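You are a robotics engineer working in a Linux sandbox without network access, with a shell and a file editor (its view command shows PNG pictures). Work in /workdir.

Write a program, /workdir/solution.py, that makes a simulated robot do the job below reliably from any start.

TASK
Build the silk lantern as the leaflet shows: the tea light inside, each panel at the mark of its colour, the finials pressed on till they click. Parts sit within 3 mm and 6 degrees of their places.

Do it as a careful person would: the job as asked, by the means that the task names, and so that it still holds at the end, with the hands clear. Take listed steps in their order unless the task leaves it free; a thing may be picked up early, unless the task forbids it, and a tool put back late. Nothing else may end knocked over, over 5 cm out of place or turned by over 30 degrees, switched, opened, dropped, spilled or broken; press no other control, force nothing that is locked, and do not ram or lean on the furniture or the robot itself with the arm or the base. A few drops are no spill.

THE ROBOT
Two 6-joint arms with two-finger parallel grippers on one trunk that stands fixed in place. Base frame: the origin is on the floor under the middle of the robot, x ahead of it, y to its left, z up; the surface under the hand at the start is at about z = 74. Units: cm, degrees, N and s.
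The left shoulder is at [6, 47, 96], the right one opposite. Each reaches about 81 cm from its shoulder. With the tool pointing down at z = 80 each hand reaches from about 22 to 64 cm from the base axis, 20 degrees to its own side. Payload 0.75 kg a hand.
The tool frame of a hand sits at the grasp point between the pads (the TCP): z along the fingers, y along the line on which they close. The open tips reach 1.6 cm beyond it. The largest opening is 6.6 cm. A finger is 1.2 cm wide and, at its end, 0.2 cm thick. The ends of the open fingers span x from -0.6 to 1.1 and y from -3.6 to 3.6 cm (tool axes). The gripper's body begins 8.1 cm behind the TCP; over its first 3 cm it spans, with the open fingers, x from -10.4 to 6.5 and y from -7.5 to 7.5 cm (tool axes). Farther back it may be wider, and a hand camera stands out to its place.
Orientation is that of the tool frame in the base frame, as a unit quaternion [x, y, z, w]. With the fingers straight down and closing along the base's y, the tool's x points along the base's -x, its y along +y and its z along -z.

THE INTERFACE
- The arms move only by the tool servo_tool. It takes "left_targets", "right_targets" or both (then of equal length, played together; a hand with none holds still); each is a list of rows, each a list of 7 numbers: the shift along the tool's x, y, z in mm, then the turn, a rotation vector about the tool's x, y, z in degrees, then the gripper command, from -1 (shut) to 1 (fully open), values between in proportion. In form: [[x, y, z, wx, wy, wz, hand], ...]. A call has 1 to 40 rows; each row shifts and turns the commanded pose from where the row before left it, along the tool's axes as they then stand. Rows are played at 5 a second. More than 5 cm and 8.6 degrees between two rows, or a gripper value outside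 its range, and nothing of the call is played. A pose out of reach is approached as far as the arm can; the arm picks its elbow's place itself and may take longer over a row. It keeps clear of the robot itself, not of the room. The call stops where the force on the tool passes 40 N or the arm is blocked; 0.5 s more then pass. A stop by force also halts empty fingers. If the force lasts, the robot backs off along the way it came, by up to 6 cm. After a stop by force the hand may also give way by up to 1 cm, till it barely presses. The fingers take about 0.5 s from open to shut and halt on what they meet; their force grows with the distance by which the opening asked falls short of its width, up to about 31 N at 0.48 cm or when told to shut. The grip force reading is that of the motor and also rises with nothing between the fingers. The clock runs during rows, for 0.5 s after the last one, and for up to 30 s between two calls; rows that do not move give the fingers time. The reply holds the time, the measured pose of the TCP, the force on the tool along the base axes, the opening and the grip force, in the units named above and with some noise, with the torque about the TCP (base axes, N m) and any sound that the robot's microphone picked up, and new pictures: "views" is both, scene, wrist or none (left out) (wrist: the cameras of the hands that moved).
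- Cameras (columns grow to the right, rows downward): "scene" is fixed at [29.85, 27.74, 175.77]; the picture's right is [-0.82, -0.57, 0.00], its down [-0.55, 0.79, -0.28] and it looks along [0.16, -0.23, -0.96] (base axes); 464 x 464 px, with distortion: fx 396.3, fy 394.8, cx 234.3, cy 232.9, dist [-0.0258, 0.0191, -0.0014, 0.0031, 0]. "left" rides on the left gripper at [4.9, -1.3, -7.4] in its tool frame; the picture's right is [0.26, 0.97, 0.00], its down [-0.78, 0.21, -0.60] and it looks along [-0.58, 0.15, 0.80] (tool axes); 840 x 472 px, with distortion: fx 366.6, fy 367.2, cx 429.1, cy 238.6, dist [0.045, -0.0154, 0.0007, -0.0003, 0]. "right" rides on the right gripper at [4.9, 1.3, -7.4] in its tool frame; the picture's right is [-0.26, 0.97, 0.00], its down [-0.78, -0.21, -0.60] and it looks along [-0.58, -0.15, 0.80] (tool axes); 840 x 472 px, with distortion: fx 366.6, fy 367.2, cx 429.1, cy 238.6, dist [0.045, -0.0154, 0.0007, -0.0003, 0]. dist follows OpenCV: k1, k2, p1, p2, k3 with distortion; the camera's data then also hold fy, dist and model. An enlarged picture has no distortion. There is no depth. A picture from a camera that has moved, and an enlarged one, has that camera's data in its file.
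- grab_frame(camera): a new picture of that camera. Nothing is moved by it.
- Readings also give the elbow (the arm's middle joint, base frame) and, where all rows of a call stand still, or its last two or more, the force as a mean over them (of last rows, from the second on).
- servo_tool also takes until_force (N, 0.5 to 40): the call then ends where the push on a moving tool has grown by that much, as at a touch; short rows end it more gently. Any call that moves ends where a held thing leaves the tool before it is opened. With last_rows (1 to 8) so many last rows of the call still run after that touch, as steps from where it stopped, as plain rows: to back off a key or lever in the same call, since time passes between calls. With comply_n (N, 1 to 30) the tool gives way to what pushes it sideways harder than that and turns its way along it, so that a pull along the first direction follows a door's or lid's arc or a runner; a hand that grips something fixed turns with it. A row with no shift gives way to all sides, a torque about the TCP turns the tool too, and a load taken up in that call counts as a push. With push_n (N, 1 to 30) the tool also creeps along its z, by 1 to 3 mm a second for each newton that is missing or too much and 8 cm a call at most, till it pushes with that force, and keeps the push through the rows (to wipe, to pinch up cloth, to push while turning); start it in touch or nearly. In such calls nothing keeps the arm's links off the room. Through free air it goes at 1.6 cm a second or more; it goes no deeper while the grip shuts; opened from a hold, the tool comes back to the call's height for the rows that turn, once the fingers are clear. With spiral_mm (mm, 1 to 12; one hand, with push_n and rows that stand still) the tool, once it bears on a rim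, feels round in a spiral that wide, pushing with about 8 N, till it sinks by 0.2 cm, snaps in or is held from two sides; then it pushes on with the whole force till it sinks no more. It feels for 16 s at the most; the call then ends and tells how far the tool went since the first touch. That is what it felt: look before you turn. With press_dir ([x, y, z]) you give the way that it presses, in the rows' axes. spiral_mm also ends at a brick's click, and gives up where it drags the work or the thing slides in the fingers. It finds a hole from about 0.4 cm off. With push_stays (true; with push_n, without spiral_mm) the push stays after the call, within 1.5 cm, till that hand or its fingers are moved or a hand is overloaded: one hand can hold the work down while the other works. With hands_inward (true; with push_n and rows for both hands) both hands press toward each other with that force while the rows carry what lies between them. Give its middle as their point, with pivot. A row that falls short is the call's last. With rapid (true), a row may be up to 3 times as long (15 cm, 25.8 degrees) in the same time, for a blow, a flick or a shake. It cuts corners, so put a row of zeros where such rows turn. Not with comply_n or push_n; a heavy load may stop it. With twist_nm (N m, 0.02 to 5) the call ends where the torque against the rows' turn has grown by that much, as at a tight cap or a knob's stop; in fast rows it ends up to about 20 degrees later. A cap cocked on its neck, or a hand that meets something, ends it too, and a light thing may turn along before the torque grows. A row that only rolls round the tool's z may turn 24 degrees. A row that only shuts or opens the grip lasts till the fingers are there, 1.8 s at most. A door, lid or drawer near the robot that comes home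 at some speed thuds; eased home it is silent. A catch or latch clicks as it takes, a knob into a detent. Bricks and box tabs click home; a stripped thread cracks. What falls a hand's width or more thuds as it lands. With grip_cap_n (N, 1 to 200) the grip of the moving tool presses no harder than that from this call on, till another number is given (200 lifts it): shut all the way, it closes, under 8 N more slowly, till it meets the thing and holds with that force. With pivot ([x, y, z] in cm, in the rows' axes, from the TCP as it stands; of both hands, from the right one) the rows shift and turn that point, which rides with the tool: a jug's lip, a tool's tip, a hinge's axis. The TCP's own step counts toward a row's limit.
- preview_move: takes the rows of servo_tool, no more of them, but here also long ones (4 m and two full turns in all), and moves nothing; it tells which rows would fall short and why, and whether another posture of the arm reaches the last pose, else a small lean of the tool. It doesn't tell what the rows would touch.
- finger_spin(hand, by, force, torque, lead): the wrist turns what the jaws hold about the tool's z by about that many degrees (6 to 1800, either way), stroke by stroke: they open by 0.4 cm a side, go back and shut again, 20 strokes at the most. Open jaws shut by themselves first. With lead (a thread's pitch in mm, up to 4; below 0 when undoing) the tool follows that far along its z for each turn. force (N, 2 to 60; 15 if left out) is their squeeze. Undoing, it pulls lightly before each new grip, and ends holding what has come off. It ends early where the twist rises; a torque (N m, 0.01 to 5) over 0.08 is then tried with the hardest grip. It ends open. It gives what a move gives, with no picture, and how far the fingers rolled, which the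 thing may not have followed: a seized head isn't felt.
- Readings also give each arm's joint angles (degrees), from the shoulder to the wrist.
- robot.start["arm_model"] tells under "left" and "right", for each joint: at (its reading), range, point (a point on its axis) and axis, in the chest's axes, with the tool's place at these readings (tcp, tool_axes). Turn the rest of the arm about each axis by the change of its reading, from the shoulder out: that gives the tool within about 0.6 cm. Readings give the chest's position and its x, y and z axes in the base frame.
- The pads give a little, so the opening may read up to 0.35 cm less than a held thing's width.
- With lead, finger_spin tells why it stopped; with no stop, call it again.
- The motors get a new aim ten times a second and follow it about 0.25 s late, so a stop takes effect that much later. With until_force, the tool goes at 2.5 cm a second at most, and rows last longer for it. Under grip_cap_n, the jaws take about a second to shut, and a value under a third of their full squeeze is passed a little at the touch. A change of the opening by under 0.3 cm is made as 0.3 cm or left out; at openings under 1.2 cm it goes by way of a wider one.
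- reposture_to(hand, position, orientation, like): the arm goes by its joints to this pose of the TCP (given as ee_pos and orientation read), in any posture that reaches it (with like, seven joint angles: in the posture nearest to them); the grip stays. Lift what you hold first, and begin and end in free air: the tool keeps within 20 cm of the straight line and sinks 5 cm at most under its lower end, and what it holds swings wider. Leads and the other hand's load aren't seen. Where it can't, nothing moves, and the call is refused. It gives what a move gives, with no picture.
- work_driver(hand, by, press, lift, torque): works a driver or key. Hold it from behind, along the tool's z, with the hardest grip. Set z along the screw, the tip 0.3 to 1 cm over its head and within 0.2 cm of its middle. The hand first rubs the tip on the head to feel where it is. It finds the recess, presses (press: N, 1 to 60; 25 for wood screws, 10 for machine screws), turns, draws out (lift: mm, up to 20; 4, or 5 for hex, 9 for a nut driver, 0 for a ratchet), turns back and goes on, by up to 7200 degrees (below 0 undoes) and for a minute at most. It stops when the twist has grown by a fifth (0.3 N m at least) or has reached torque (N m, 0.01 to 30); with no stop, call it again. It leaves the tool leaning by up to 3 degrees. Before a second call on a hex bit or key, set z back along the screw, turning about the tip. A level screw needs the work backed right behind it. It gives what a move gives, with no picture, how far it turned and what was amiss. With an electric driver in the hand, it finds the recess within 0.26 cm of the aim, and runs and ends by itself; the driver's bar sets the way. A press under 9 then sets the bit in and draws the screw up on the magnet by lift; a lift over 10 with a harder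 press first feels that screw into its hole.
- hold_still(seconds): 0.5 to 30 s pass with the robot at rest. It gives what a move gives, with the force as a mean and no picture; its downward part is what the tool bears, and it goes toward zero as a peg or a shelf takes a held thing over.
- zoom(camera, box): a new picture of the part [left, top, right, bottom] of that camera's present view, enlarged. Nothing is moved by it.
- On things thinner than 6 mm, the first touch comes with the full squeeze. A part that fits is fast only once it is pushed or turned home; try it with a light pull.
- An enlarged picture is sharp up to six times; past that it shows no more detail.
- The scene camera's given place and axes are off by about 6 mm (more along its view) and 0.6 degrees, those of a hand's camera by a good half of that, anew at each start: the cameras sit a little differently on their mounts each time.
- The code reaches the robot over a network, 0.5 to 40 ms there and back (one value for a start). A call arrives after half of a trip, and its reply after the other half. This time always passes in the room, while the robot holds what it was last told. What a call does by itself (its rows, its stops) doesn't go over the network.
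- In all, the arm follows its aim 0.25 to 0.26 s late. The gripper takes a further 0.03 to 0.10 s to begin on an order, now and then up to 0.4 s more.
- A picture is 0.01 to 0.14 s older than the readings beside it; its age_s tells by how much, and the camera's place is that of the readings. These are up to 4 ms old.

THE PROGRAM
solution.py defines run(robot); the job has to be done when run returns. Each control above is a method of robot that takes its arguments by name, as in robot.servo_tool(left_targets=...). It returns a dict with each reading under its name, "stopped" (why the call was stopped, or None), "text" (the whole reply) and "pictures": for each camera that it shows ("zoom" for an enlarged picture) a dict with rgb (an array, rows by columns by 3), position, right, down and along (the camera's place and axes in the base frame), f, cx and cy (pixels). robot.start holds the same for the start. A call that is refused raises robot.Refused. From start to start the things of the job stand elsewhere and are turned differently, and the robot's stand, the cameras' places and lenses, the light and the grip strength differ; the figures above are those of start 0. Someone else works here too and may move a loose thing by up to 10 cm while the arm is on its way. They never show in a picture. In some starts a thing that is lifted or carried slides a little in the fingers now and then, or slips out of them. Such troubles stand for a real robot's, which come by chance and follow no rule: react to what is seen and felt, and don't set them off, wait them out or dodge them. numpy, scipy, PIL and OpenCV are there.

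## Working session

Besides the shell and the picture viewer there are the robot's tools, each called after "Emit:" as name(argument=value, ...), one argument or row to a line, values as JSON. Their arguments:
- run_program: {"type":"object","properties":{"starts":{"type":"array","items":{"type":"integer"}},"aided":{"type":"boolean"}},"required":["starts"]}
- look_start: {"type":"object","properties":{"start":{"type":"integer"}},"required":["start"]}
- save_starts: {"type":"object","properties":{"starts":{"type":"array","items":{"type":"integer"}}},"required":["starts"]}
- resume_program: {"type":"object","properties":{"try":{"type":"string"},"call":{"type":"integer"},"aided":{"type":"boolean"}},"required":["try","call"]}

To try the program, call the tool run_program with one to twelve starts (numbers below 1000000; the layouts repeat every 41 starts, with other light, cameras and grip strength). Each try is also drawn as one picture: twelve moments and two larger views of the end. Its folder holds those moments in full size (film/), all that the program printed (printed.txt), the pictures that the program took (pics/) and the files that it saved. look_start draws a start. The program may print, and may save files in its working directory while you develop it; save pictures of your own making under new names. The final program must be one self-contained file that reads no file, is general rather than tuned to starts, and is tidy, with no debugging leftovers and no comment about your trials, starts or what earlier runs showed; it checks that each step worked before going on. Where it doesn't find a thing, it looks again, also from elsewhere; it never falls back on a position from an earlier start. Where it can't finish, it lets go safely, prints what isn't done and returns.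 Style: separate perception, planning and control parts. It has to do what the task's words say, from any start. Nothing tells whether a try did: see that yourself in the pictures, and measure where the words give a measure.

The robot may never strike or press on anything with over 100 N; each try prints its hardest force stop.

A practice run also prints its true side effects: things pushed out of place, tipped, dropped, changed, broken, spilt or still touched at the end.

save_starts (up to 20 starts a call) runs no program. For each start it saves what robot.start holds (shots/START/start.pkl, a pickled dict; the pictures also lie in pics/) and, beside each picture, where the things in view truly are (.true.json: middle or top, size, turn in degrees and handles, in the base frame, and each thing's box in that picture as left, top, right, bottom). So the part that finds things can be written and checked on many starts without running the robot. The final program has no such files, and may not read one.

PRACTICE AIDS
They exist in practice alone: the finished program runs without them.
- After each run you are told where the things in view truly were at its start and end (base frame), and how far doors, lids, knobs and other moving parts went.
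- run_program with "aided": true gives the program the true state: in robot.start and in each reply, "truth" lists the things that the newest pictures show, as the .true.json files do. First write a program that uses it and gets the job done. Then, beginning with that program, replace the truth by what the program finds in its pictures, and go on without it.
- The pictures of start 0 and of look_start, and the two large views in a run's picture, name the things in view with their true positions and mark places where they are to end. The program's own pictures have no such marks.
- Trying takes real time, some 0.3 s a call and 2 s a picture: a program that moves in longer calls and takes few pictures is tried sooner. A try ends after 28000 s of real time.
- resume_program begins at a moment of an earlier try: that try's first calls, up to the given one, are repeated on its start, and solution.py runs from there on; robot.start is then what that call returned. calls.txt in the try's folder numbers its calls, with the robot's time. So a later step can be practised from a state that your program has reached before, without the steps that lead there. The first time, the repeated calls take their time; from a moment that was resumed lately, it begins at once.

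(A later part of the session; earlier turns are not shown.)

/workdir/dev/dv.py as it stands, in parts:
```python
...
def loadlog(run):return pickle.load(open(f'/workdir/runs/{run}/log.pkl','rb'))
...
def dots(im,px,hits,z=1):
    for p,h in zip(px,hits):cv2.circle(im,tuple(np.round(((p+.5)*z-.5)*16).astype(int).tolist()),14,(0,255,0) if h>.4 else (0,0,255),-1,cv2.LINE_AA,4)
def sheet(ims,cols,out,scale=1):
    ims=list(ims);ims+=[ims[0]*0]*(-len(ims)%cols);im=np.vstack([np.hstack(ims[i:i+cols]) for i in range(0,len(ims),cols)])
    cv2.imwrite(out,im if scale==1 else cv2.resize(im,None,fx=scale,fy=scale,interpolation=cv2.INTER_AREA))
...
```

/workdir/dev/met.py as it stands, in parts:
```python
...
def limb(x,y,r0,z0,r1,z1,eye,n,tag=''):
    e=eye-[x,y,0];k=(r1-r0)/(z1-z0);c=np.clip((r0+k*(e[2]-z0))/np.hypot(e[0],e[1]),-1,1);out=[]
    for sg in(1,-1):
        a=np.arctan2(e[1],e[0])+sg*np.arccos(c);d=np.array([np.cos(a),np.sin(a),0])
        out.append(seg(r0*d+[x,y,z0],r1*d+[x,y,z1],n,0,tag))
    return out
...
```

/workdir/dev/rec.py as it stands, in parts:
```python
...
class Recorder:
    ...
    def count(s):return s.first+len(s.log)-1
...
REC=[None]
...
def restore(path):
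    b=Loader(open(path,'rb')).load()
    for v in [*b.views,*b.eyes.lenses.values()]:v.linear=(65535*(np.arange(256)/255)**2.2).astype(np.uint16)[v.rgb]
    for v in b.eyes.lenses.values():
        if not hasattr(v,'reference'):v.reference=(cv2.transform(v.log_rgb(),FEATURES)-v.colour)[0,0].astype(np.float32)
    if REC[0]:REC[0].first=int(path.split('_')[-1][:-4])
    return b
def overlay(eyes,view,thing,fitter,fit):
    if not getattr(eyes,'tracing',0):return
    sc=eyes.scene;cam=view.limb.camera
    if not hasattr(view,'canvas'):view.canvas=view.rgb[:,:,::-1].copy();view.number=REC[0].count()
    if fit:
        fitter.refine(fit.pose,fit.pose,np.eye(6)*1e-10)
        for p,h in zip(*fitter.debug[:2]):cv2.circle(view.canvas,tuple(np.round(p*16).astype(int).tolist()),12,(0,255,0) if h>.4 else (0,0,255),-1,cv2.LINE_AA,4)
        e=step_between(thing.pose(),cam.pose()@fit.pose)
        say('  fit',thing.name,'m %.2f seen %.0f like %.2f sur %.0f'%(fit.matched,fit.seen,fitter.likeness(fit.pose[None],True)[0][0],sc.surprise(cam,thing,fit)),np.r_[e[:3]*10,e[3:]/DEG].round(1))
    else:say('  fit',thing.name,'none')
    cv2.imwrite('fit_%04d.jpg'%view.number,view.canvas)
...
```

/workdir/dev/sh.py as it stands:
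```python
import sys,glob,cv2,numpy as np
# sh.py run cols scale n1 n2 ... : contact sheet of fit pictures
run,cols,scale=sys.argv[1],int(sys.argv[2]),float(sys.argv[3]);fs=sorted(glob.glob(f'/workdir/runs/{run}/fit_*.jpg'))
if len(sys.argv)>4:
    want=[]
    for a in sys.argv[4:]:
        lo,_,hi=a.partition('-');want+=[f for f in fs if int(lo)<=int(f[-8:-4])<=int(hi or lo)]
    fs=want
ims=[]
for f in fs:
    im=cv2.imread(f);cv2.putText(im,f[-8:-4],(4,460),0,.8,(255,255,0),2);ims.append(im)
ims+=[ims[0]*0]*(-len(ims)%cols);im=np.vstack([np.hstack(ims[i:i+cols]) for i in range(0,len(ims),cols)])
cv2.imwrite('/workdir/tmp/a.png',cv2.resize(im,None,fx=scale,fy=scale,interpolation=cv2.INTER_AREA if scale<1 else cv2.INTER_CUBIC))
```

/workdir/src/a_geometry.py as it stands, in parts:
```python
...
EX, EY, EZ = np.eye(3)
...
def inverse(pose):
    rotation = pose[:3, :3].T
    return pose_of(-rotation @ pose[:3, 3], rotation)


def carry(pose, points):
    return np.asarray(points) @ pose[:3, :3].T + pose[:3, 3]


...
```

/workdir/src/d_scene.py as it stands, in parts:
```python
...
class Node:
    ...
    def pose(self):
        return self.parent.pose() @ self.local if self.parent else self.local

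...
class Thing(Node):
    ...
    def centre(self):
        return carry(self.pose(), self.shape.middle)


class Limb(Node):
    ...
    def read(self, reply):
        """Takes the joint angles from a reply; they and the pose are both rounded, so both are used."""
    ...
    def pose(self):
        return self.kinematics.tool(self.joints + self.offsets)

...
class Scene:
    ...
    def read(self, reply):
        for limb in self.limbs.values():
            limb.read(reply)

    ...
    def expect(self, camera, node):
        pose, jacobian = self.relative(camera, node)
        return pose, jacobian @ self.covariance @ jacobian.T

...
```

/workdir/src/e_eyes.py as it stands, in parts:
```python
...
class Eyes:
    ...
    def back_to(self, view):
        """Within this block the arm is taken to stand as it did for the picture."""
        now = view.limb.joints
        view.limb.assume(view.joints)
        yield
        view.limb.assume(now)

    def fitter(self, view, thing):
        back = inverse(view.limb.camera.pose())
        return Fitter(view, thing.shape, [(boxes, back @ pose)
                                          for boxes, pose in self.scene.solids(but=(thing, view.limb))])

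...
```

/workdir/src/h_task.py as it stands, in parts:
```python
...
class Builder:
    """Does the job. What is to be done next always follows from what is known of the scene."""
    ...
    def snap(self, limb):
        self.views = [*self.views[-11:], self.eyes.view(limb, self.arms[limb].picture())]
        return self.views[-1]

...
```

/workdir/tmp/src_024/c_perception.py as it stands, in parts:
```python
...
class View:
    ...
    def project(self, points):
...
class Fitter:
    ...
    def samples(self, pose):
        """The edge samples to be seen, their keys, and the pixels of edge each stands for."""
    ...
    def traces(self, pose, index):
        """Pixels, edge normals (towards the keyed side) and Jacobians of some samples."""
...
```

```bash
cd /workdir && for r in 025_start1025 025_start1040; do grep -v -E "  fit | home | reach |CHECKPOINT| watch |drift|not to be found|no way|search" runs/$r/notes.txt | cut -c1-230 | head -n 62; echo; done
```

```text
39 t110.4 slide left [35.49 -2.73] -63.33 19.83
50 t136.4 gap 0.52
56 t150.9 slid [ 0.27  1.43 -0.   -0.    0.    0.19]
66 t176.9 STUDY finial [ 52.06 -28.76  75.03] True [ 52.06 -29.    75.88] 0.0 [(np.float64(1.14), 0), (np.float64(0.86), 85), (np.float64(0.85), 89), (np.float64(0.84), 89), (np.float64(0.78), 88), (np.float64(0.46), 92), (np.floa
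75 t202.7 STUDY finial [ 56.66 -30.48  74.76] True [ 56.58 -30.65  75.91] 0.01 [(np.float64(1.13), 0), (np.float64(0.84), 95), (np.float64(0.83), 88), (np.float64(0.57), 90), (np.float64(0.52), 88), (np.float64(0.51), 90), (np.flo
84 t225.7 STUDY finial [ 52.56 -36.45  74.68] True [ 52.56 -36.47  75.93] 0.0 [(np.float64(1.16), 0), (np.float64(0.54), 98), (np.float64(0.53), 90), (np.float64(0.51), 91), (np.float64(0.17), 90), (np.float64(0.16), 125), (np.flo
93 t250.9 STUDY finial [ 60.56 -36.69  74.49] False [ 60.56 -36.69  74.49] 89.4 [(np.float64(0.47), 102), (np.float64(0.18), 0), (np.float64(0.18), 0), (np.float64(0.17), 0), (np.float64(0.17), 90), (np.float64(0.16), 90), (np.flo
108 t289.4 STUDY finial [ 60.54 -36.58  74.87] True [ 60.64 -36.65  74.94] 88.86 [(np.float64(0.89), 89), (np.float64(0.88), 90), (np.float64(0.75), 137), (np.float64(0.41), 118), (np.float64(0.18), 0), (np.float64(0.18), 0), (np.
108 t289.4 PLAN finial [ 52.56 -36.46  75.9 ] right tilt 20.0 [0.65 0.   1.8 ] 0 1.01
122 t322.2 gap 1.62
122 t322.2 held [-2.1 -0.1  1.1 -0.9 -0.5 -0.3]
154 t367.9 thread [-0.4  0.2 -1.4 -0.4  0.1  0.2] [0.9 1.3 6.3] 2.6
155 t368.8 thread [-0.4  0.2 -1.5 -0.4  0.1  0.2] [-1.6 -3.7  7.1] 2.6
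156 t369.7 thread [ 0.8  1.3 -1.2 -0.  -0.1  0.1] [ 2.5  2.1 10.6] 2.6
183 t394.0 thread [-0.5  0.3 -1.4 -0.2 -0.  -0.3] [ 0.3 -0.1  7.4] 2.1
197 t406.7 thread [-0.1 -0.6 -0.1 -0.5  0.4  0. ] [-1.6 -1.9  1.9] 2.8
198 t407.6 thread [ 0.8  0.3 -1.2 -0.2  0.2 -0. ] [1.  1.  6.7] 2.8
199 t408.5 thread [ 1.   1.1 -1.6  0.1  0.2 -0.1] [ 2.8  5.1 11.2] 2.8
221 t429.3 thread [ 0.9 -0.6 -1.8  0.3 -0.1 -0.2] [0.7 1.  2.7] 2.9
222 t430.2 thread [ 1.  -0.2 -2.3  0.5 -0.2 -0.3] [1.  0.4 7.5] 2.9
234 t442.2 thread [ 0.1  1.1  0.7  0.1 -0.1  0.1] [ 0.5 -0.4  8.4] 2.9
244 t452.1 thread [-0.3  0.4 -1.1 -0.  -0.4  0.3] [1.1 0.7 2.8] 2.4
245 t453.0 thread [ 0.1  0.9 -1.1  0.1 -0.5  0.3] [ 0.9 -0.8  6.2] 2.4
246 t453.9 thread [ 0.2  1.5 -1.1  0.2 -0.6  0.3] [ 0.  -2.7  6.9] 2.4
247 t454.9 thread [ 0.8  2.1 -1.   0.4 -0.7  0.2] [ 1.3  0.8 10. ] 2.4
263 t469.9 thread [-1.1  0.9  0.7 -0.1 -0.1  0. ] [2.  2.2 1.3] 1.2
264 t470.9 thread [-0.6  1.4  0.4 -0.  -0.2 -0. ] [1.2 2.2 1.3] 1.2
265 t471.8 thread [-0.6  0.7 -1.1 -0.  -0.1 -0.1] [1.5 0.6 6.6] 1.2
288 t493.3 thread [-0.4  0.3 -1.   0.1 -0.1  0. ] [0.6 1.  3. ] 2.3
289 t494.3 thread [-0.1  0.4 -1.2  0.2 -0.1 -0.1] [-0.6  0.8  5.9] 2.3
290 t495.2 thread [ 1.2  1.  -1.5  0.5 -0.3 -0.2] [2.4 2.  9.4] 2.3
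291 t496.9 TROUBLE the finial does not go in
291 t496.9 PLAN finial [37.23  6.28 90.  ] right tilt 26.55 [0.61 0.02 1.76] 0 0.84
310 t515.7 thread [-0.5 -0.5 -1.  -0.  -0.2  0.1] [ 0.  -0.2  2.5] 1.9
311 t516.7 thread [-0.2 -0.5 -1.9  0.  -0.3  0.2] [-1.5 -1.7  6.2] 1.9
312 t517.6 thread [ 1.   0.1 -1.9  0.3 -0.4 -0. ] [1.5 1.  9.1] 1.9
328 t532.5 thread [ 0.9  0.5 -0.6 -0.1  0.2  0.1] [-0.4 -0.6  1.9] 2.3
329 t533.5 thread [ 1.2  1.  -0.8  0.1  0.1  0. ] [-1.3 -1.9  6.3] 2.3
330 t534.5 thread [ 1.4  1.  -0.7  0.1  0.1  0. ] [-2.4 -4.5  7.4] 2.3
345 t549.1 thread [-0.  -0.1 -1.5 -0.3 -0.1  0.3] [-1.7 -4.   4.3] 3.0
346 t550.0 thread [ 1.2  0.5 -1.5  0.  -0.2  0.2] [1.6 0.5 7.1] 3.0
347 t550.9 thread [ 1.7  1.2 -1.6  0.4 -0.3  0.1] [ 1.8  1.  11.2] 3.0
363 t566.0 thread [-1.1 -0.6 -2.1 -0.2  0.3  0. ] [-1.3 -1.9  4.8] 2.5
364 t566.9 thread [-0.5 -0.1 -1.8 -0.1  0.2 -0.1] [ 0.2 -1.   5.7] 2.5
365 t567.9 thread [ 0.1  0.4 -1.8  0.1  0.  -0.1] [-0.2 -1.9  8.7] 2.5
385 t586.0 thread [ 0.1  0.   0.7 -0.2  0.1 -0. ] [-1.7 -2.5  2. ] 1.0
386 t587.0 thread [ 0.3  0.1 -0.8 -0.1 -0.  -0. ] [-0.5  0.5  2.8] 1.0
387 t587.9 thread [ 0.4  0.3 -1.4 -0.  -0.  -0.1] [ 0.1 -0.6  5.7] 1.0
410 t609.3 thread [ 0.4  0.  -0.9  0.  -0.  -0.1] [0.9 1.  3.2] 2.1
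411 t610.2 thread [ 0.5 -0.  -1.6  0.1 -0.  -0.1] [0.5 0.4 6.2] 2.1
412 t611.1 thread [ 0.9  0.3 -1.6  0.2 -0.1 -0.1] [0.4 0.7 6.7] 2.1
424 t622.9 thread [-0.2 -0.2 -1.  -0.2 -0.2  0. ] [0.8 1.2 2.6] 2.9
425 t623.9 thread [-0.2 -0.1 -2.  -0.1 -0.2  0. ] [0.  0.6 4. ] 2.9
426 t624.8 thread [-0.1 -0.1 -2.  -0.  -0.1 -0.1] [-3.9 -4.5  5.8] 2.9
427 t625.7 thread [ 0.7  0.5 -1.8  0.2 -0.3 -0.1] [0.8 0.7 5.6] 2.9
428 t626.6 thread [ 1.8  1.2 -1.6  0.4 -0.4 -0.2] [ 0.9 -0.6  8.1] 2.9
447 t644.9 thread [ 0.2 -0.3 -1.5 -0.3 -0.  -0.3] [-0.3 -2.5  4.5] 3.6
448 t645.8 thread [ 0.7  0.2 -1.4 -0.1 -0.2 -0.2] [-0.3 -0.2  6.3] 3.6
449 t646.7 thread [ 1.   0.8 -1.4  0.1 -0.1 -0.2] [ 0.1 -1.7  6.9] 3.6
450 t647.6 thread [ 1.9  1.6 -1.5  0.4 -0.3 -0.3] [ 0.  -1.1  9.4] 3.6
451 t649.4 TROUBLE the finial does not go in
451 t649.4 PLAN finial [37.44  6.38 90.16] right tilt 29.9 [0.63 0.03 1.64] 0 1.03

41 t117.5 slide right [32.72 -4.42] 88.39 19.16
51 t144.3 gap 0.53
57 t158.6 slid [ 0.2   0.18 -0.   -0.    0.    0.  ]
66 t181.0 STUDY finial [ 57.46 -31.13  75.17] True [ 57.27 -31.02  75.86] 0.01 [(np.float64(1.15), 0), (np.float64(0.85), 93), (np.float64(0.81), 174), (np.float64(0.79), 93), (np.float64(0.55), 99), (np.float64(0.53), 97), (np.fl
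75 t207.6 STUDY finial [ 47.8  -28.23  75.27] True [ 47.8  -28.09  75.76] 0.02 [(np.float64(1.13), 0), (np.float64(0.9), 90), (np.float64(0.83), 93), (np.float64(0.51), 91), (np.float64(0.5), 105), (np.float64(0.14), 125)] [([48.3
85 t231.8 STUDY finial [ 54.36 -36.43  75.18] True [ 54.41 -36.7   74.87] 89.36 [(np.float64(0.87), 90), (np.float64(0.78), 95), (np.float64(0.77), 0), (np.float64(0.16), 90), (np.float64(0.16), 90), (np.float64(0.15), 0), (np.flo
94 t251.9 STUDY finial [ 57.73 -36.24  74.96] False [ 57.73 -36.24  74.96] 175.06 [(np.float64(0.48), 0), (np.float64(0.47), 110), (np.float64(0.43), 138), (np.float64(0.18), 0), (np.float64(0.17), 90), (np.float64(0.17), 90), (np
109 t295.4 STUDY finial [ 57.77 -36.52  75.13] True [ 58.06 -36.5   74.86] 93.51 [(np.float64(0.9), 94), (np.float64(0.82), 0), (np.float64(0.72), 93), (np.float64(0.18), 0), (np.float64(0.18), 0), (np.float64(0.17), 90), (np.floa
109 t295.4 PLAN finial [ 57.23 -31.03  75.81] right tilt 10.0 [0.47 0.   1.87] 0 0.35
123 t322.6 gap 1.65
123 t322.6 held [ 1.5 -0.1  0.9 -0.5  0.  -0.2]
142 t355.4 thread [-0.3 -0.6 -1.1 -0.4  0.2 -0.2] [-4.3 -4.4  0.7] 2.7
143 t356.3 thread [-0.4 -0.5 -1.3 -0.4  0.2 -0.2] [-0.5  0.   2.3] 2.7
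144 t357.2 thread [ 0.2 -0.  -3.  -0.3  0.1 -0.3] [1.  0.1 2.8] 2.7
147 t359.8 entered [ 0.3 -0.1 -8.  -2.5  0.  -0.3] [2.5  2.77 8.74]
150 t363.5 TEXT heard: snap
154 t366.9 lowered [ 0.2  2.   0.3 -2.3 -0.1 -0.5] [ 3.17  3.93 15.78]
155 t369.5 press 11.7 0.18 [ 2.7  4.9 17.4] False
156 t370.4 press 11.7 0.38 [ 1.6  3.4 17.3] False
157 t371.3 press 11.68 0.56 [ 3.7  3.4 18.6] False
158 t372.3 press 11.68 0.75 [ 0.3  0.7 17.6] False
159 t373.2 press 11.67 0.94 [ 0.4  2.8 20.6] False
160 t374.1 press 11.67 1.13 [ 0.9  3.9 20.9] False
161 t375.0 press 11.66 1.32 [ 1.3  2.  20.9] False
162 t375.9 press 11.55 1.41 [ 0.2  2.1 22.3] False
163 t376.9 press 11.53 1.58 [ 1.7  4.  23.8] False
168 t384.0 RESULT finial [0.72 0.49] [([38.9, 0.6, 86.8], -71.0, 0)]
168 t384.0 PLAN finial [ 47.75 -28.08  75.73] right tilt 20.0 [0.65 0.   1.8 ] 0 0.91
173 t396.2 TROUBLE the finial is not where it was
188 t432.2 STUDY finial [ 49.66 -33.58  75.08] True [ 49.64 -33.36  75.82] 0.01 [(np.float64(1.16), 0), (np.float64(0.55), 99), (np.float64(0.54), 89), (np.float64(0.53), 90), (np.float64(0.52), 98), (np.float64(0.44), 138), (np.f
188 t432.2 PLAN finial [ 49.64 -33.36  75.82] right tilt -0.0 [0.3 0.  1.9] 0 0.04
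198 t450.0 gap 1.65
198 t450.0 held [-0.3 -0.8 -0.3 -0.   0.1  0.1]
213 t473.4 thread [-0.3 -0.2 -0.7  0.6  0.2 -0.3] [1.  2.1 1.9] 1.6
214 t474.4 thread [-0.2 -0.4 -2.2  0.5  0.1 -0.2] [-0.4 -3.1  4.3] 1.6
215 t475.3 thread [-0.2 -0.7 -5.6  0.4  0.2 -0.3] [0.1 2.  2.4] 1.6
218 t477.7 entered [-0.2 -0.5 -7.9  0.6  0.3 -0.3] [1.4  1.76 5.42]
223 t482.9 lowered [ 0.2  0.6  1.6  0.8  0.  -0.3] [ 0.34 -0.07 13.11]
224 t484.6 press 11.83 0.18 [ 0.   2.1 14.9] False
225 t485.5 press 11.78 0.33 [-0.7 -1.2 14.2] False
226 t486.4 press 11.75 0.5 [-1.7 -3.2 15.6] False
227 t487.4 press 11.75 0.7 [-1.2 -2.7 17. ] False
228 t488.3 press 11.73 0.87 [-1.5 -1.4 18.6] False
229 t489.2 press 11.73 1.07 [-1.9 -1.5 19.6] False
230 t490.1 press 11.73 1.27 [-3.  -3.  20.3] False
231 t491.1 TEXT heard: snap
231 t491.1 press 11.66 1.4 [-2.2 -0.7 21.9] False
232 t492.0 press 11.59 1.53 [-1.7  0.3 21.6] False
237 t499.1 RESULT finial [0.59 0.33] [([28.9, 0.7, 86.8], 52.0, 0)]
237 t499.1 PLAN finial [ 54.39 -36.7   74.84] right tilt 45.0 [1.03 0.   1.5 ] 0 5.02
251 t526.0 gap 1.65
251 t526.0 held [ 1.   3.   1.5 -1.1  1.   0.3]
266 t548.2 thread [-0.7  0.3 -1.   0.3  0.2  0. ] [ 1.9 -0.4  3.4] 2.4
267 t549.1 thread [-0.6  0.2 -2.9  0.3  0.3 -0.1] [ 1.  -0.4  2.2] 2.4
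270 t551.8 entered [-0.9  0.4 -8.   0.4  0.2 -0.1] [1.41 0.13 2.67]
277 t558.7 lowered [-0.4  0.9 -1.4  1.1  0.1 -0.2] [-1.55 -4.72 11.22]
278 t560.3 press 11.59 0.2 [-2.5 -6.2 12.1] False
279 t561.2 press 11.61 0.42 [-3.9 -7.1 14.5] False
280 t562.2 press 11.6 0.6 [-3.6 -8.8 17. ] False
281 t563.1 TEXT heard: snap
281 t563.1 press 11.48 0.69 [-1.8 -9.2 19.1] False
282 t564.0 press 11.5 0.9 [ -4.  -10.6  21.6] False
```

```bash
cd /workdir && grep -v -E "  fit | home | reach |CHECKPOINT| watch |drift|not to be found|no way|search|STUDY" runs/025_start1025/notes.txt | cut -c1-130 | awk '$1>451' | grep -v thread | head -n 32; echo;  grep -v -E "  fit | home | reach |CHECKPOINT| watch |drift|not to be found|no way|search|STUDY" runs/025_start1031/notes.txt | cut -c1-130 | tail -n 28; awk '$1>=124 && $1<=134' runs/025_start1025/notes.txt | grep -v home | cut -c1-120; python dev/sh.py 025_start1025 2 .9 124-133 | true; ls runs/025_start1025/fit_01[2-3]*
```

```text
469 t668.1 entered [-0.7 -1.6 -9.3 -1.1  0.2  0.5] [0.51 0.6  2.6 ]
473 t672.6 lowered [ 0.1 -1.8  0.  -3.7 -0.   0.5] [ 1.12 -0.53  9.09]
474 t674.3 press 11.71 0.2 [ 0.9 -0.1  8.4] False
475 t675.2 press 11.72 0.41 [ 0.  -3.1  9.2] False
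476 t676.1 press 11.75 0.64 [-1.3 -4.2 10.4] False
477 t677.1 TEXT heard: snap
477 t677.1 press 11.65 0.74 [-1.  -4.1 10.6] False
478 t678.0 press 11.66 0.95 [ 0.3 -1.8 11.2] False
479 t678.9 press 11.66 1.14 [ 0.3 -1.3 13.7] False
480 t679.8 press 11.67 1.35 [-0.9 -3.1 13.8] False
481 t680.8 press 11.68 1.56 [-2.1 -5.4 14.9] False
486 t687.1 RESULT finial [0.87 0.44] [([36.9, 6.4, 86.8], -29.0, 0)]
486 t687.1 PLAN finial [ 51.89 -28.8   75.71] right tilt 20.0 [0.65 0.   1.8 ] 0 0.93
499 t708.4 gap 1.71
499 t708.4 held [-1.5 -0.1  1.2  0.2 -0.3  0.5]
535 t746.7 entered [-0.1 -0.9 -8.1  0.1  0.2  0.5] [1.23 1.69 3.18]
540 t751.8 lowered [ 0.4 -0.2  0.7  0.4  0.2  0.4] [-1.24 -1.73  9.13]
541 t753.5 press 11.78 0.19 [-2.8 -4.   9.4] False
542 t754.4 press 11.79 0.4 [-0.5 -0.8  9.2] False
543 t755.4 press 11.77 0.57 [-0.2 -0.8 10.5] False
544 t756.3 TEXT heard: snap
544 t756.3 press 11.71 0.71 [-0.3 -0.8 14. ] False
545 t757.2 press 11.7 0.9 [ 0.1 -2.2 14. ] False
546 t758.1 press 11.68 1.08 [-3.4 -4.5 15.1] False
547 t759.1 press 11.67 1.27 [-1.  -2.7 15.4] False
548 t760.0 press 11.62 1.41 [ 1.9 -0.6 17.1] False
549 t760.9 press 11.57 1.56 [ 1.  -0.9 18.2] False
554 t767.2 RESULT finial [6.31 0.53] [([43.1, -1.6, 86.8], 77.0, 0)]
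554 t767.2 PLAN finial [43.19 -1.8  86.15] right tilt 10.0 [0.47 0.   1.87] 0 0.5
564 t785.5 gap 1.68
564 t785.5 held [ 0.9 -0.5 -0.8 -0.1  0.3  0. ]
571 t808.3 TROUBLE the base is not where it was

331 t519.4 press 11.72 1.37 [ 4.8  4.9 11.9] False
332 t520.3 press 11.73 1.58 [ 2.3  3.1 10.8] False
337 t526.6 RESULT finial [0.9  0.33] [([37.5, 9.8, 86.9], -82.0, 0)]
337 t526.6 PLAN finial [ 60.67 -29.2   74.9 ] right tilt 10.0 [0.47 0.   1.87] 0 0.72
348 t552.4 gap 1.67
348 t552.4 held [-1.7 -0.6 -0.4 -0.1 -0.5 -0.1]
360 t573.5 thread [ 0.2  0.1 -1.1 -0.5  0.2  0.2] [-0.3 -0.3  2.3] 1.7
361 t574.4 thread [ 0.5  0.3 -2.9 -0.5  0.1  0.2] [2.4 4.1 9.1] 1.7
369 t582.4 thread [ 0.2  0.2  0.6 -0.4  0.2  0.2] [1.  0.8 2.8] 2.6
370 t583.4 thread [ 0.1 -0.3 -1.6 -0.5  0.3  0.2] [-0.8 -0.8  2.8] 2.6
371 t584.3 thread [-0.2 -0.2 -3.7 -0.4  0.3  0.3] [1.6 2.6 2.9] 2.6
373 t586.1 entered [-0.8 -0.4 -7.5 -0.6  0.8  0.1] [1.65 2.38 2.59]
376 t589.1 lowered [-0.4  0.2  0.3 -0.7  0.8  0.1] [ 2.07  2.85 10.26]
377 t590.6 press 11.73 0.18 [ 1.5  2.9 11.4] False
378 t591.5 press 11.72 0.37 [-0.7  0.  11.8] False
379 t592.4 press 11.76 0.6 [ 1.   1.7 12.1] False
380 t593.3 press 11.74 0.79 [ 2.6  2.4 14.3] False
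381 t594.2 TEXT heard: snap
381 t594.2 press 11.64 0.88 [ 3.4  3.7 16.5] False
382 t595.2 press 11.64 1.08 [ 0.7  0.3 14.9] False
383 t596.1 press 11.63 1.27 [-1.5 -0.9 14.7] False
384 t597.0 press 11.55 1.38 [-0.1  0.1 15.3] False
385 t597.9 press 11.55 1.59 [-1.1 -1.  15.2] False
389 t603.4 RESULT finial [5.07 1.16] [([41.4, 0.6, 86.8], -10.0, 0)]
389 t603.4 PLAN finial [41.04  0.93 86.28] left tilt 10.0 [0.47 0.   1.87] 0 0.46
402 t634.0 gap 1.64
402 t634.0 held [ 1.4  0.4 -1.1 -0.2  0.3  0.1]
410 t661.0 TROUBLE the base is not where it was
129 t345.0   fit base m 0.86 seen 1300 like 0.82 sur 0 [ 1.   0.4  0.1  0.1 -0.1  0. ]
129 t345.0   fit finial m 0.73 seen 92 like 0.90 sur 13 [-7.9 -0.9  0.7  0.1 -0.  -0.2]
129 t345.0   fit base m 0.81 seen 727 like 0.67 sur 20 [-0.9  3.1  3.2  0.2  0.2 -0.4]
129 t345.0   fit finial m 0.93 seen 83 like 0.87 sur 5 [ 0.   1.3 -0.7 -1.2  0.1  0. ]
132 t348.8   fit base m 0.86 seen 1264 like 0.81 sur 7 [ 0.  -0.2 -0.3 -0.   0.   0.7]
132 t348.8   fit finial m 0.83 seen 80 like 0.89 sur 2 [-0.6  0.3  0.1 -0.3  0.   0.1]
132 t348.8   fit base m 0.89 seen 377 like 0.72 sur 1 [-0.1  0.   0.4 -0.1  0.   0. ]
132 t348.8   fit finial m 0.91 seen 83 like 0.84 sur 1 [-0.2 -0.  -0.6  0.5  0.3  0. ]
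runs/025_start1025/fit_0129.jpg
runs/025_start1025/fit_0132.jpg
```

View /workdir/tmp/a.png

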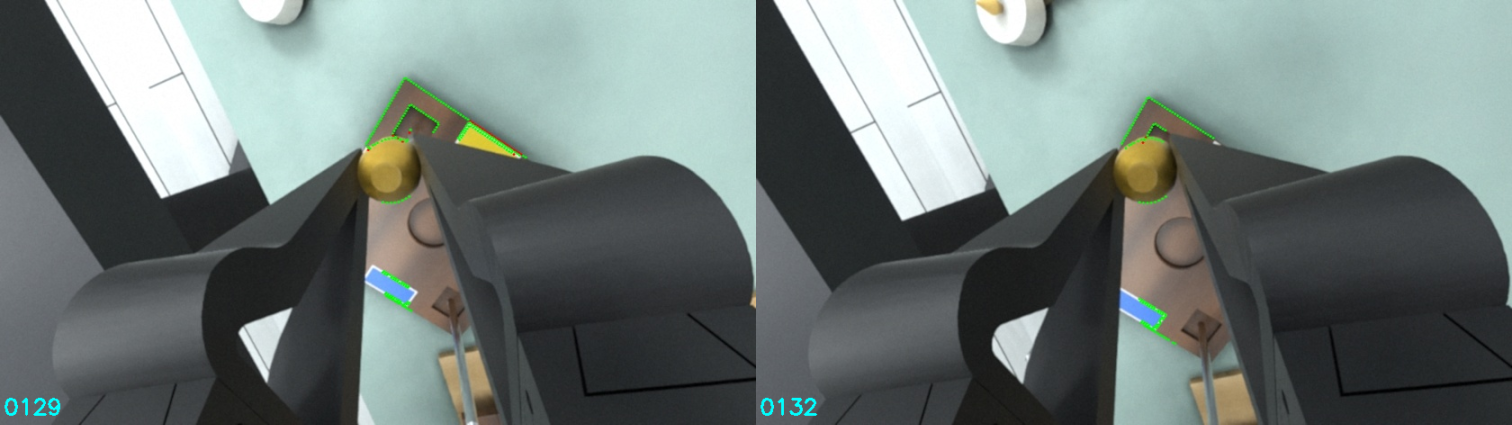

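```bash
cd /workdir && sed -i "s/view.number=REC\[0\].count()/view.number=getattr(view,'shot',REC[0].count())/" dev/rec.py && cat >> dev/rec.py <<'E'
_hooks=hooks
def hooks():
    _hooks();snap=Builder.snap
    def snapped(s,limb):
        v=snap(s,limb);v.shot=REC[0].count();return v
    Builder.snap=snapped
E
ls runs/025_start1025/raw_0[1-2]* | tr '\n' ' ' | sed 's/runs.025_start1025.//g'; python - <<'E'
import cv2,numpy as np
a=[cv2.imread('/workdir/runs/025_start1025/raw_%04d_left.png'%n) for n in (131,158,185,201)]
im=np.vstack([np.hstack([a[0],cv2.resize(a[0][20:177,290:570],(840,472),interpolation=cv2.INTER_CUBIC)])]+[np.hstack([cv2.resize(x[20:177,290:570],(840,472),interpolation=cv2.INTER_CUBIC) for x in a[1:3]])]) if all(x is not None for x in a) else None
print([x is None for x in a])
if im is not None:cv2.imwrite('/workdir/tmp/a.png',im)
E
```

```text
raw_0102_right.png raw_0105_right.png raw_0108_right.png raw_0112_right.png raw_0114_right.png raw_0128_left.png raw_0129_right.png raw_0131_left.png raw_0132_right.png raw_0159_left.png raw_0160_right.png raw_0186_left.png raw_0187_right.png raw_0202_left.png raw_0203_right.png raw_0225_left.png raw_0226_right.png raw_0237_left.png raw_0238_right.png raw_0250_left.png raw_0251_right.png raw_0268_left.png raw_0269_right.png raw_0293_left.png raw_0294_right.png raw_0296_left.png raw_0297_right.png [False, True, True, True][ WARN:0@0.028] global loadsave.cpp:275 findDecoder imread_('/workdir/runs/025_start1025/raw_0158_left.png'): can't open/read file: check file path/integrity
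[ WARN:0@0.028] global loadsave.cpp:275 findDecoder imread_('/workdir/runs/025_start1025/raw_0185_left.png'): can't open/read file: check file path/integrity
[ WARN:0@0.028] global loadsave.cpp:275 findDecoder imread_('/workdir/runs/025_start1025/raw_0201_left.png'): can't open/read file: check file path/integrity
```

```bash
cd /workdir && cat > tmp/t22.py <<'E'
exec(open('/workdir/dev/dv.py').read())
run='025_start1025';L=loadlog(run)
ns=sorted(int(f[6:-4]) for f in os.listdir('runs/'+run) if f.startswith('state_'));print(ns[:9])
b=restore('runs/%s/state_291.pkl'%run);sc=b.scene;th=[t for t in sc.finials if t.parent][0];ims=[]
for v in b.views[-2:]:
    with b.eyes.back_to(v):
        other=[w for w in b.views[-2:] if w is not v][0]
        with b.eyes.back_to(other):
            cam=v.limb.camera;c=v.project(carry(inverse(cam.pose()),th.centre()-EZ*1.2));x,y=(c-(70,60)).astype(int).clip(0);z=6
            im=cv2.resize(v.rgb[y:y+120,x:x+140,::-1],None,fx=z,fy=z,interpolation=cv2.INTER_CUBIC)
            for t in(th,sc.base):
                f=b.eyes.fitter(v,t);p=sc.expect(cam,t)[0];idx=f.samples(p)[0];px=f.traces(p,idx)[0];dots(im,px-(x,y),np.ones(len(px)),z)
            ims.append(im);print(v.limb.name,cam.pose()[:3,3]-th.centre())
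sheet(ims,2,'tmp/a.png')
E
python tmp/t22.py
```

```text
[39, 66, 75, 84, 93, 108, 291, 451, 486]
left [-0.335 17.061  8.449]
right [1.16  0.263 9.852]
```

View /workdir/tmp/a.png

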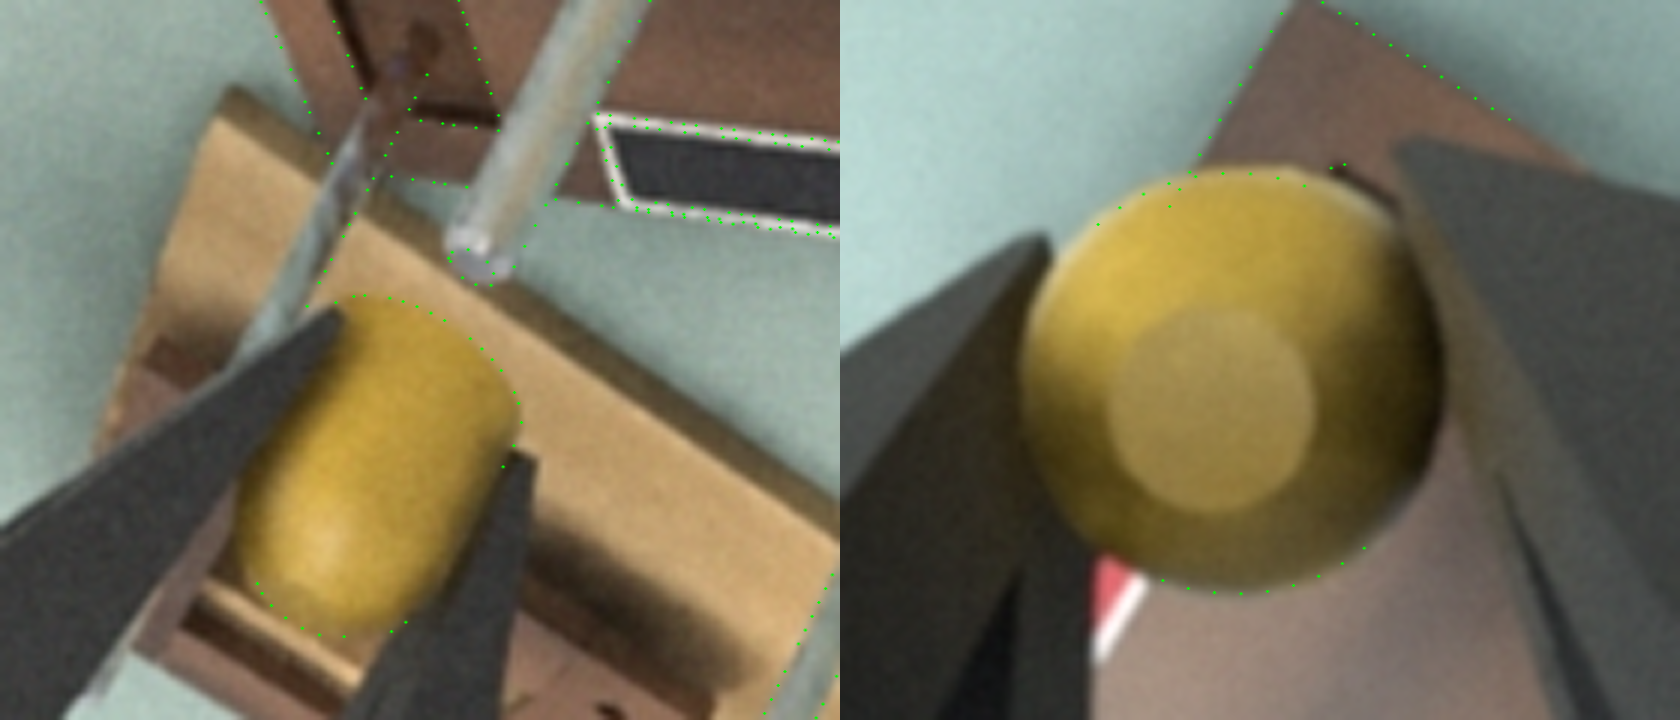

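```bash
cd /workdir && cat > tmp/t23.py <<'E'
exec(open('/workdir/dev/dv.py').read())
ims=[]
for run,n in(('025_start1025',93),('025_start1040',85),('025_start1040',94),('025_start1031',None)):
    if n is None:
        print(*[l[:260] for l in open(f'runs/{run}/notes.txt') if 'STUDY' in l and '74.9' in l]);n=[int(l.split()[0]) for l in open(f'runs/{run}/notes.txt') if 'STUDY' in l and '125)]' in l[-12:]][0]
    b=restore('runs/%s/state_%d.pkl'%(run,n));sc=b.scene;th=b.eyes.trials[0]
    for v in b.views[-3:]:
        with b.eyes.back_to(v):
            cam=v.limb.camera;c=v.project(carry(inverse(cam.pose()),th.centre()));x,y=(c-(50,45)).astype(int).clip(0);z=4
            im=cv2.resize(v.rgb[y:y+90,x:x+100,::-1],None,fx=z,fy=z,interpolation=cv2.INTER_CUBIC)
            f=b.eyes.fitter(v,th);p=sc.expect(cam,th)[0];idx=f.samples(p)[0];px=f.traces(p,idx)[0];dots(im,px-(x,y),np.ones(len(px)),z)
            ims.append(im)
sheet([ims[3*c+r] for r in range(3) for c in range(4)],4,'tmp/a.png')
E
python tmp/t23.py
```

```text
52 t143.1 STUDY finial [ 60.63 -29.51  74.97] True [ 60.61 -29.43  74.88] 0.01 [(np.float64(1.17), 0), (np.float64(1.03), 0), (np.float64(0.45), 126), (np.float64(0.18), 90), (np.float64(0.17), 90), (np.float64(0.16), 90), (np.float64(0.16), 125), (np.float64( 82 t234.8 STUDY finial [ 47.88 -33.04  74.86] False [ 47.88 -33.04  74.86] 0.01 [(np.float64(0.46), 90), (np.float64(0.19), 0), (np.float64(0.19), 0), (np.float64(0.19), 0), (np.float64(0.18), 90), (np.float64(0.18), 90), (np.float64(0.16), 125), (np.float64(0 97 t274.4 STUDY finial [ 47.63 -32.73  75.06] True [ 47.97 -32.95  74.82] 123.91 [(np.float64(1.07), 124), (np.float64(0.5), 0), (np.float64(0.46), 116), (np.float64(0.19), 0), (np.float64(0.19), 0), (np.float64(0.18), 90), (np.float64(0.18), 90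), (np.float64(
```

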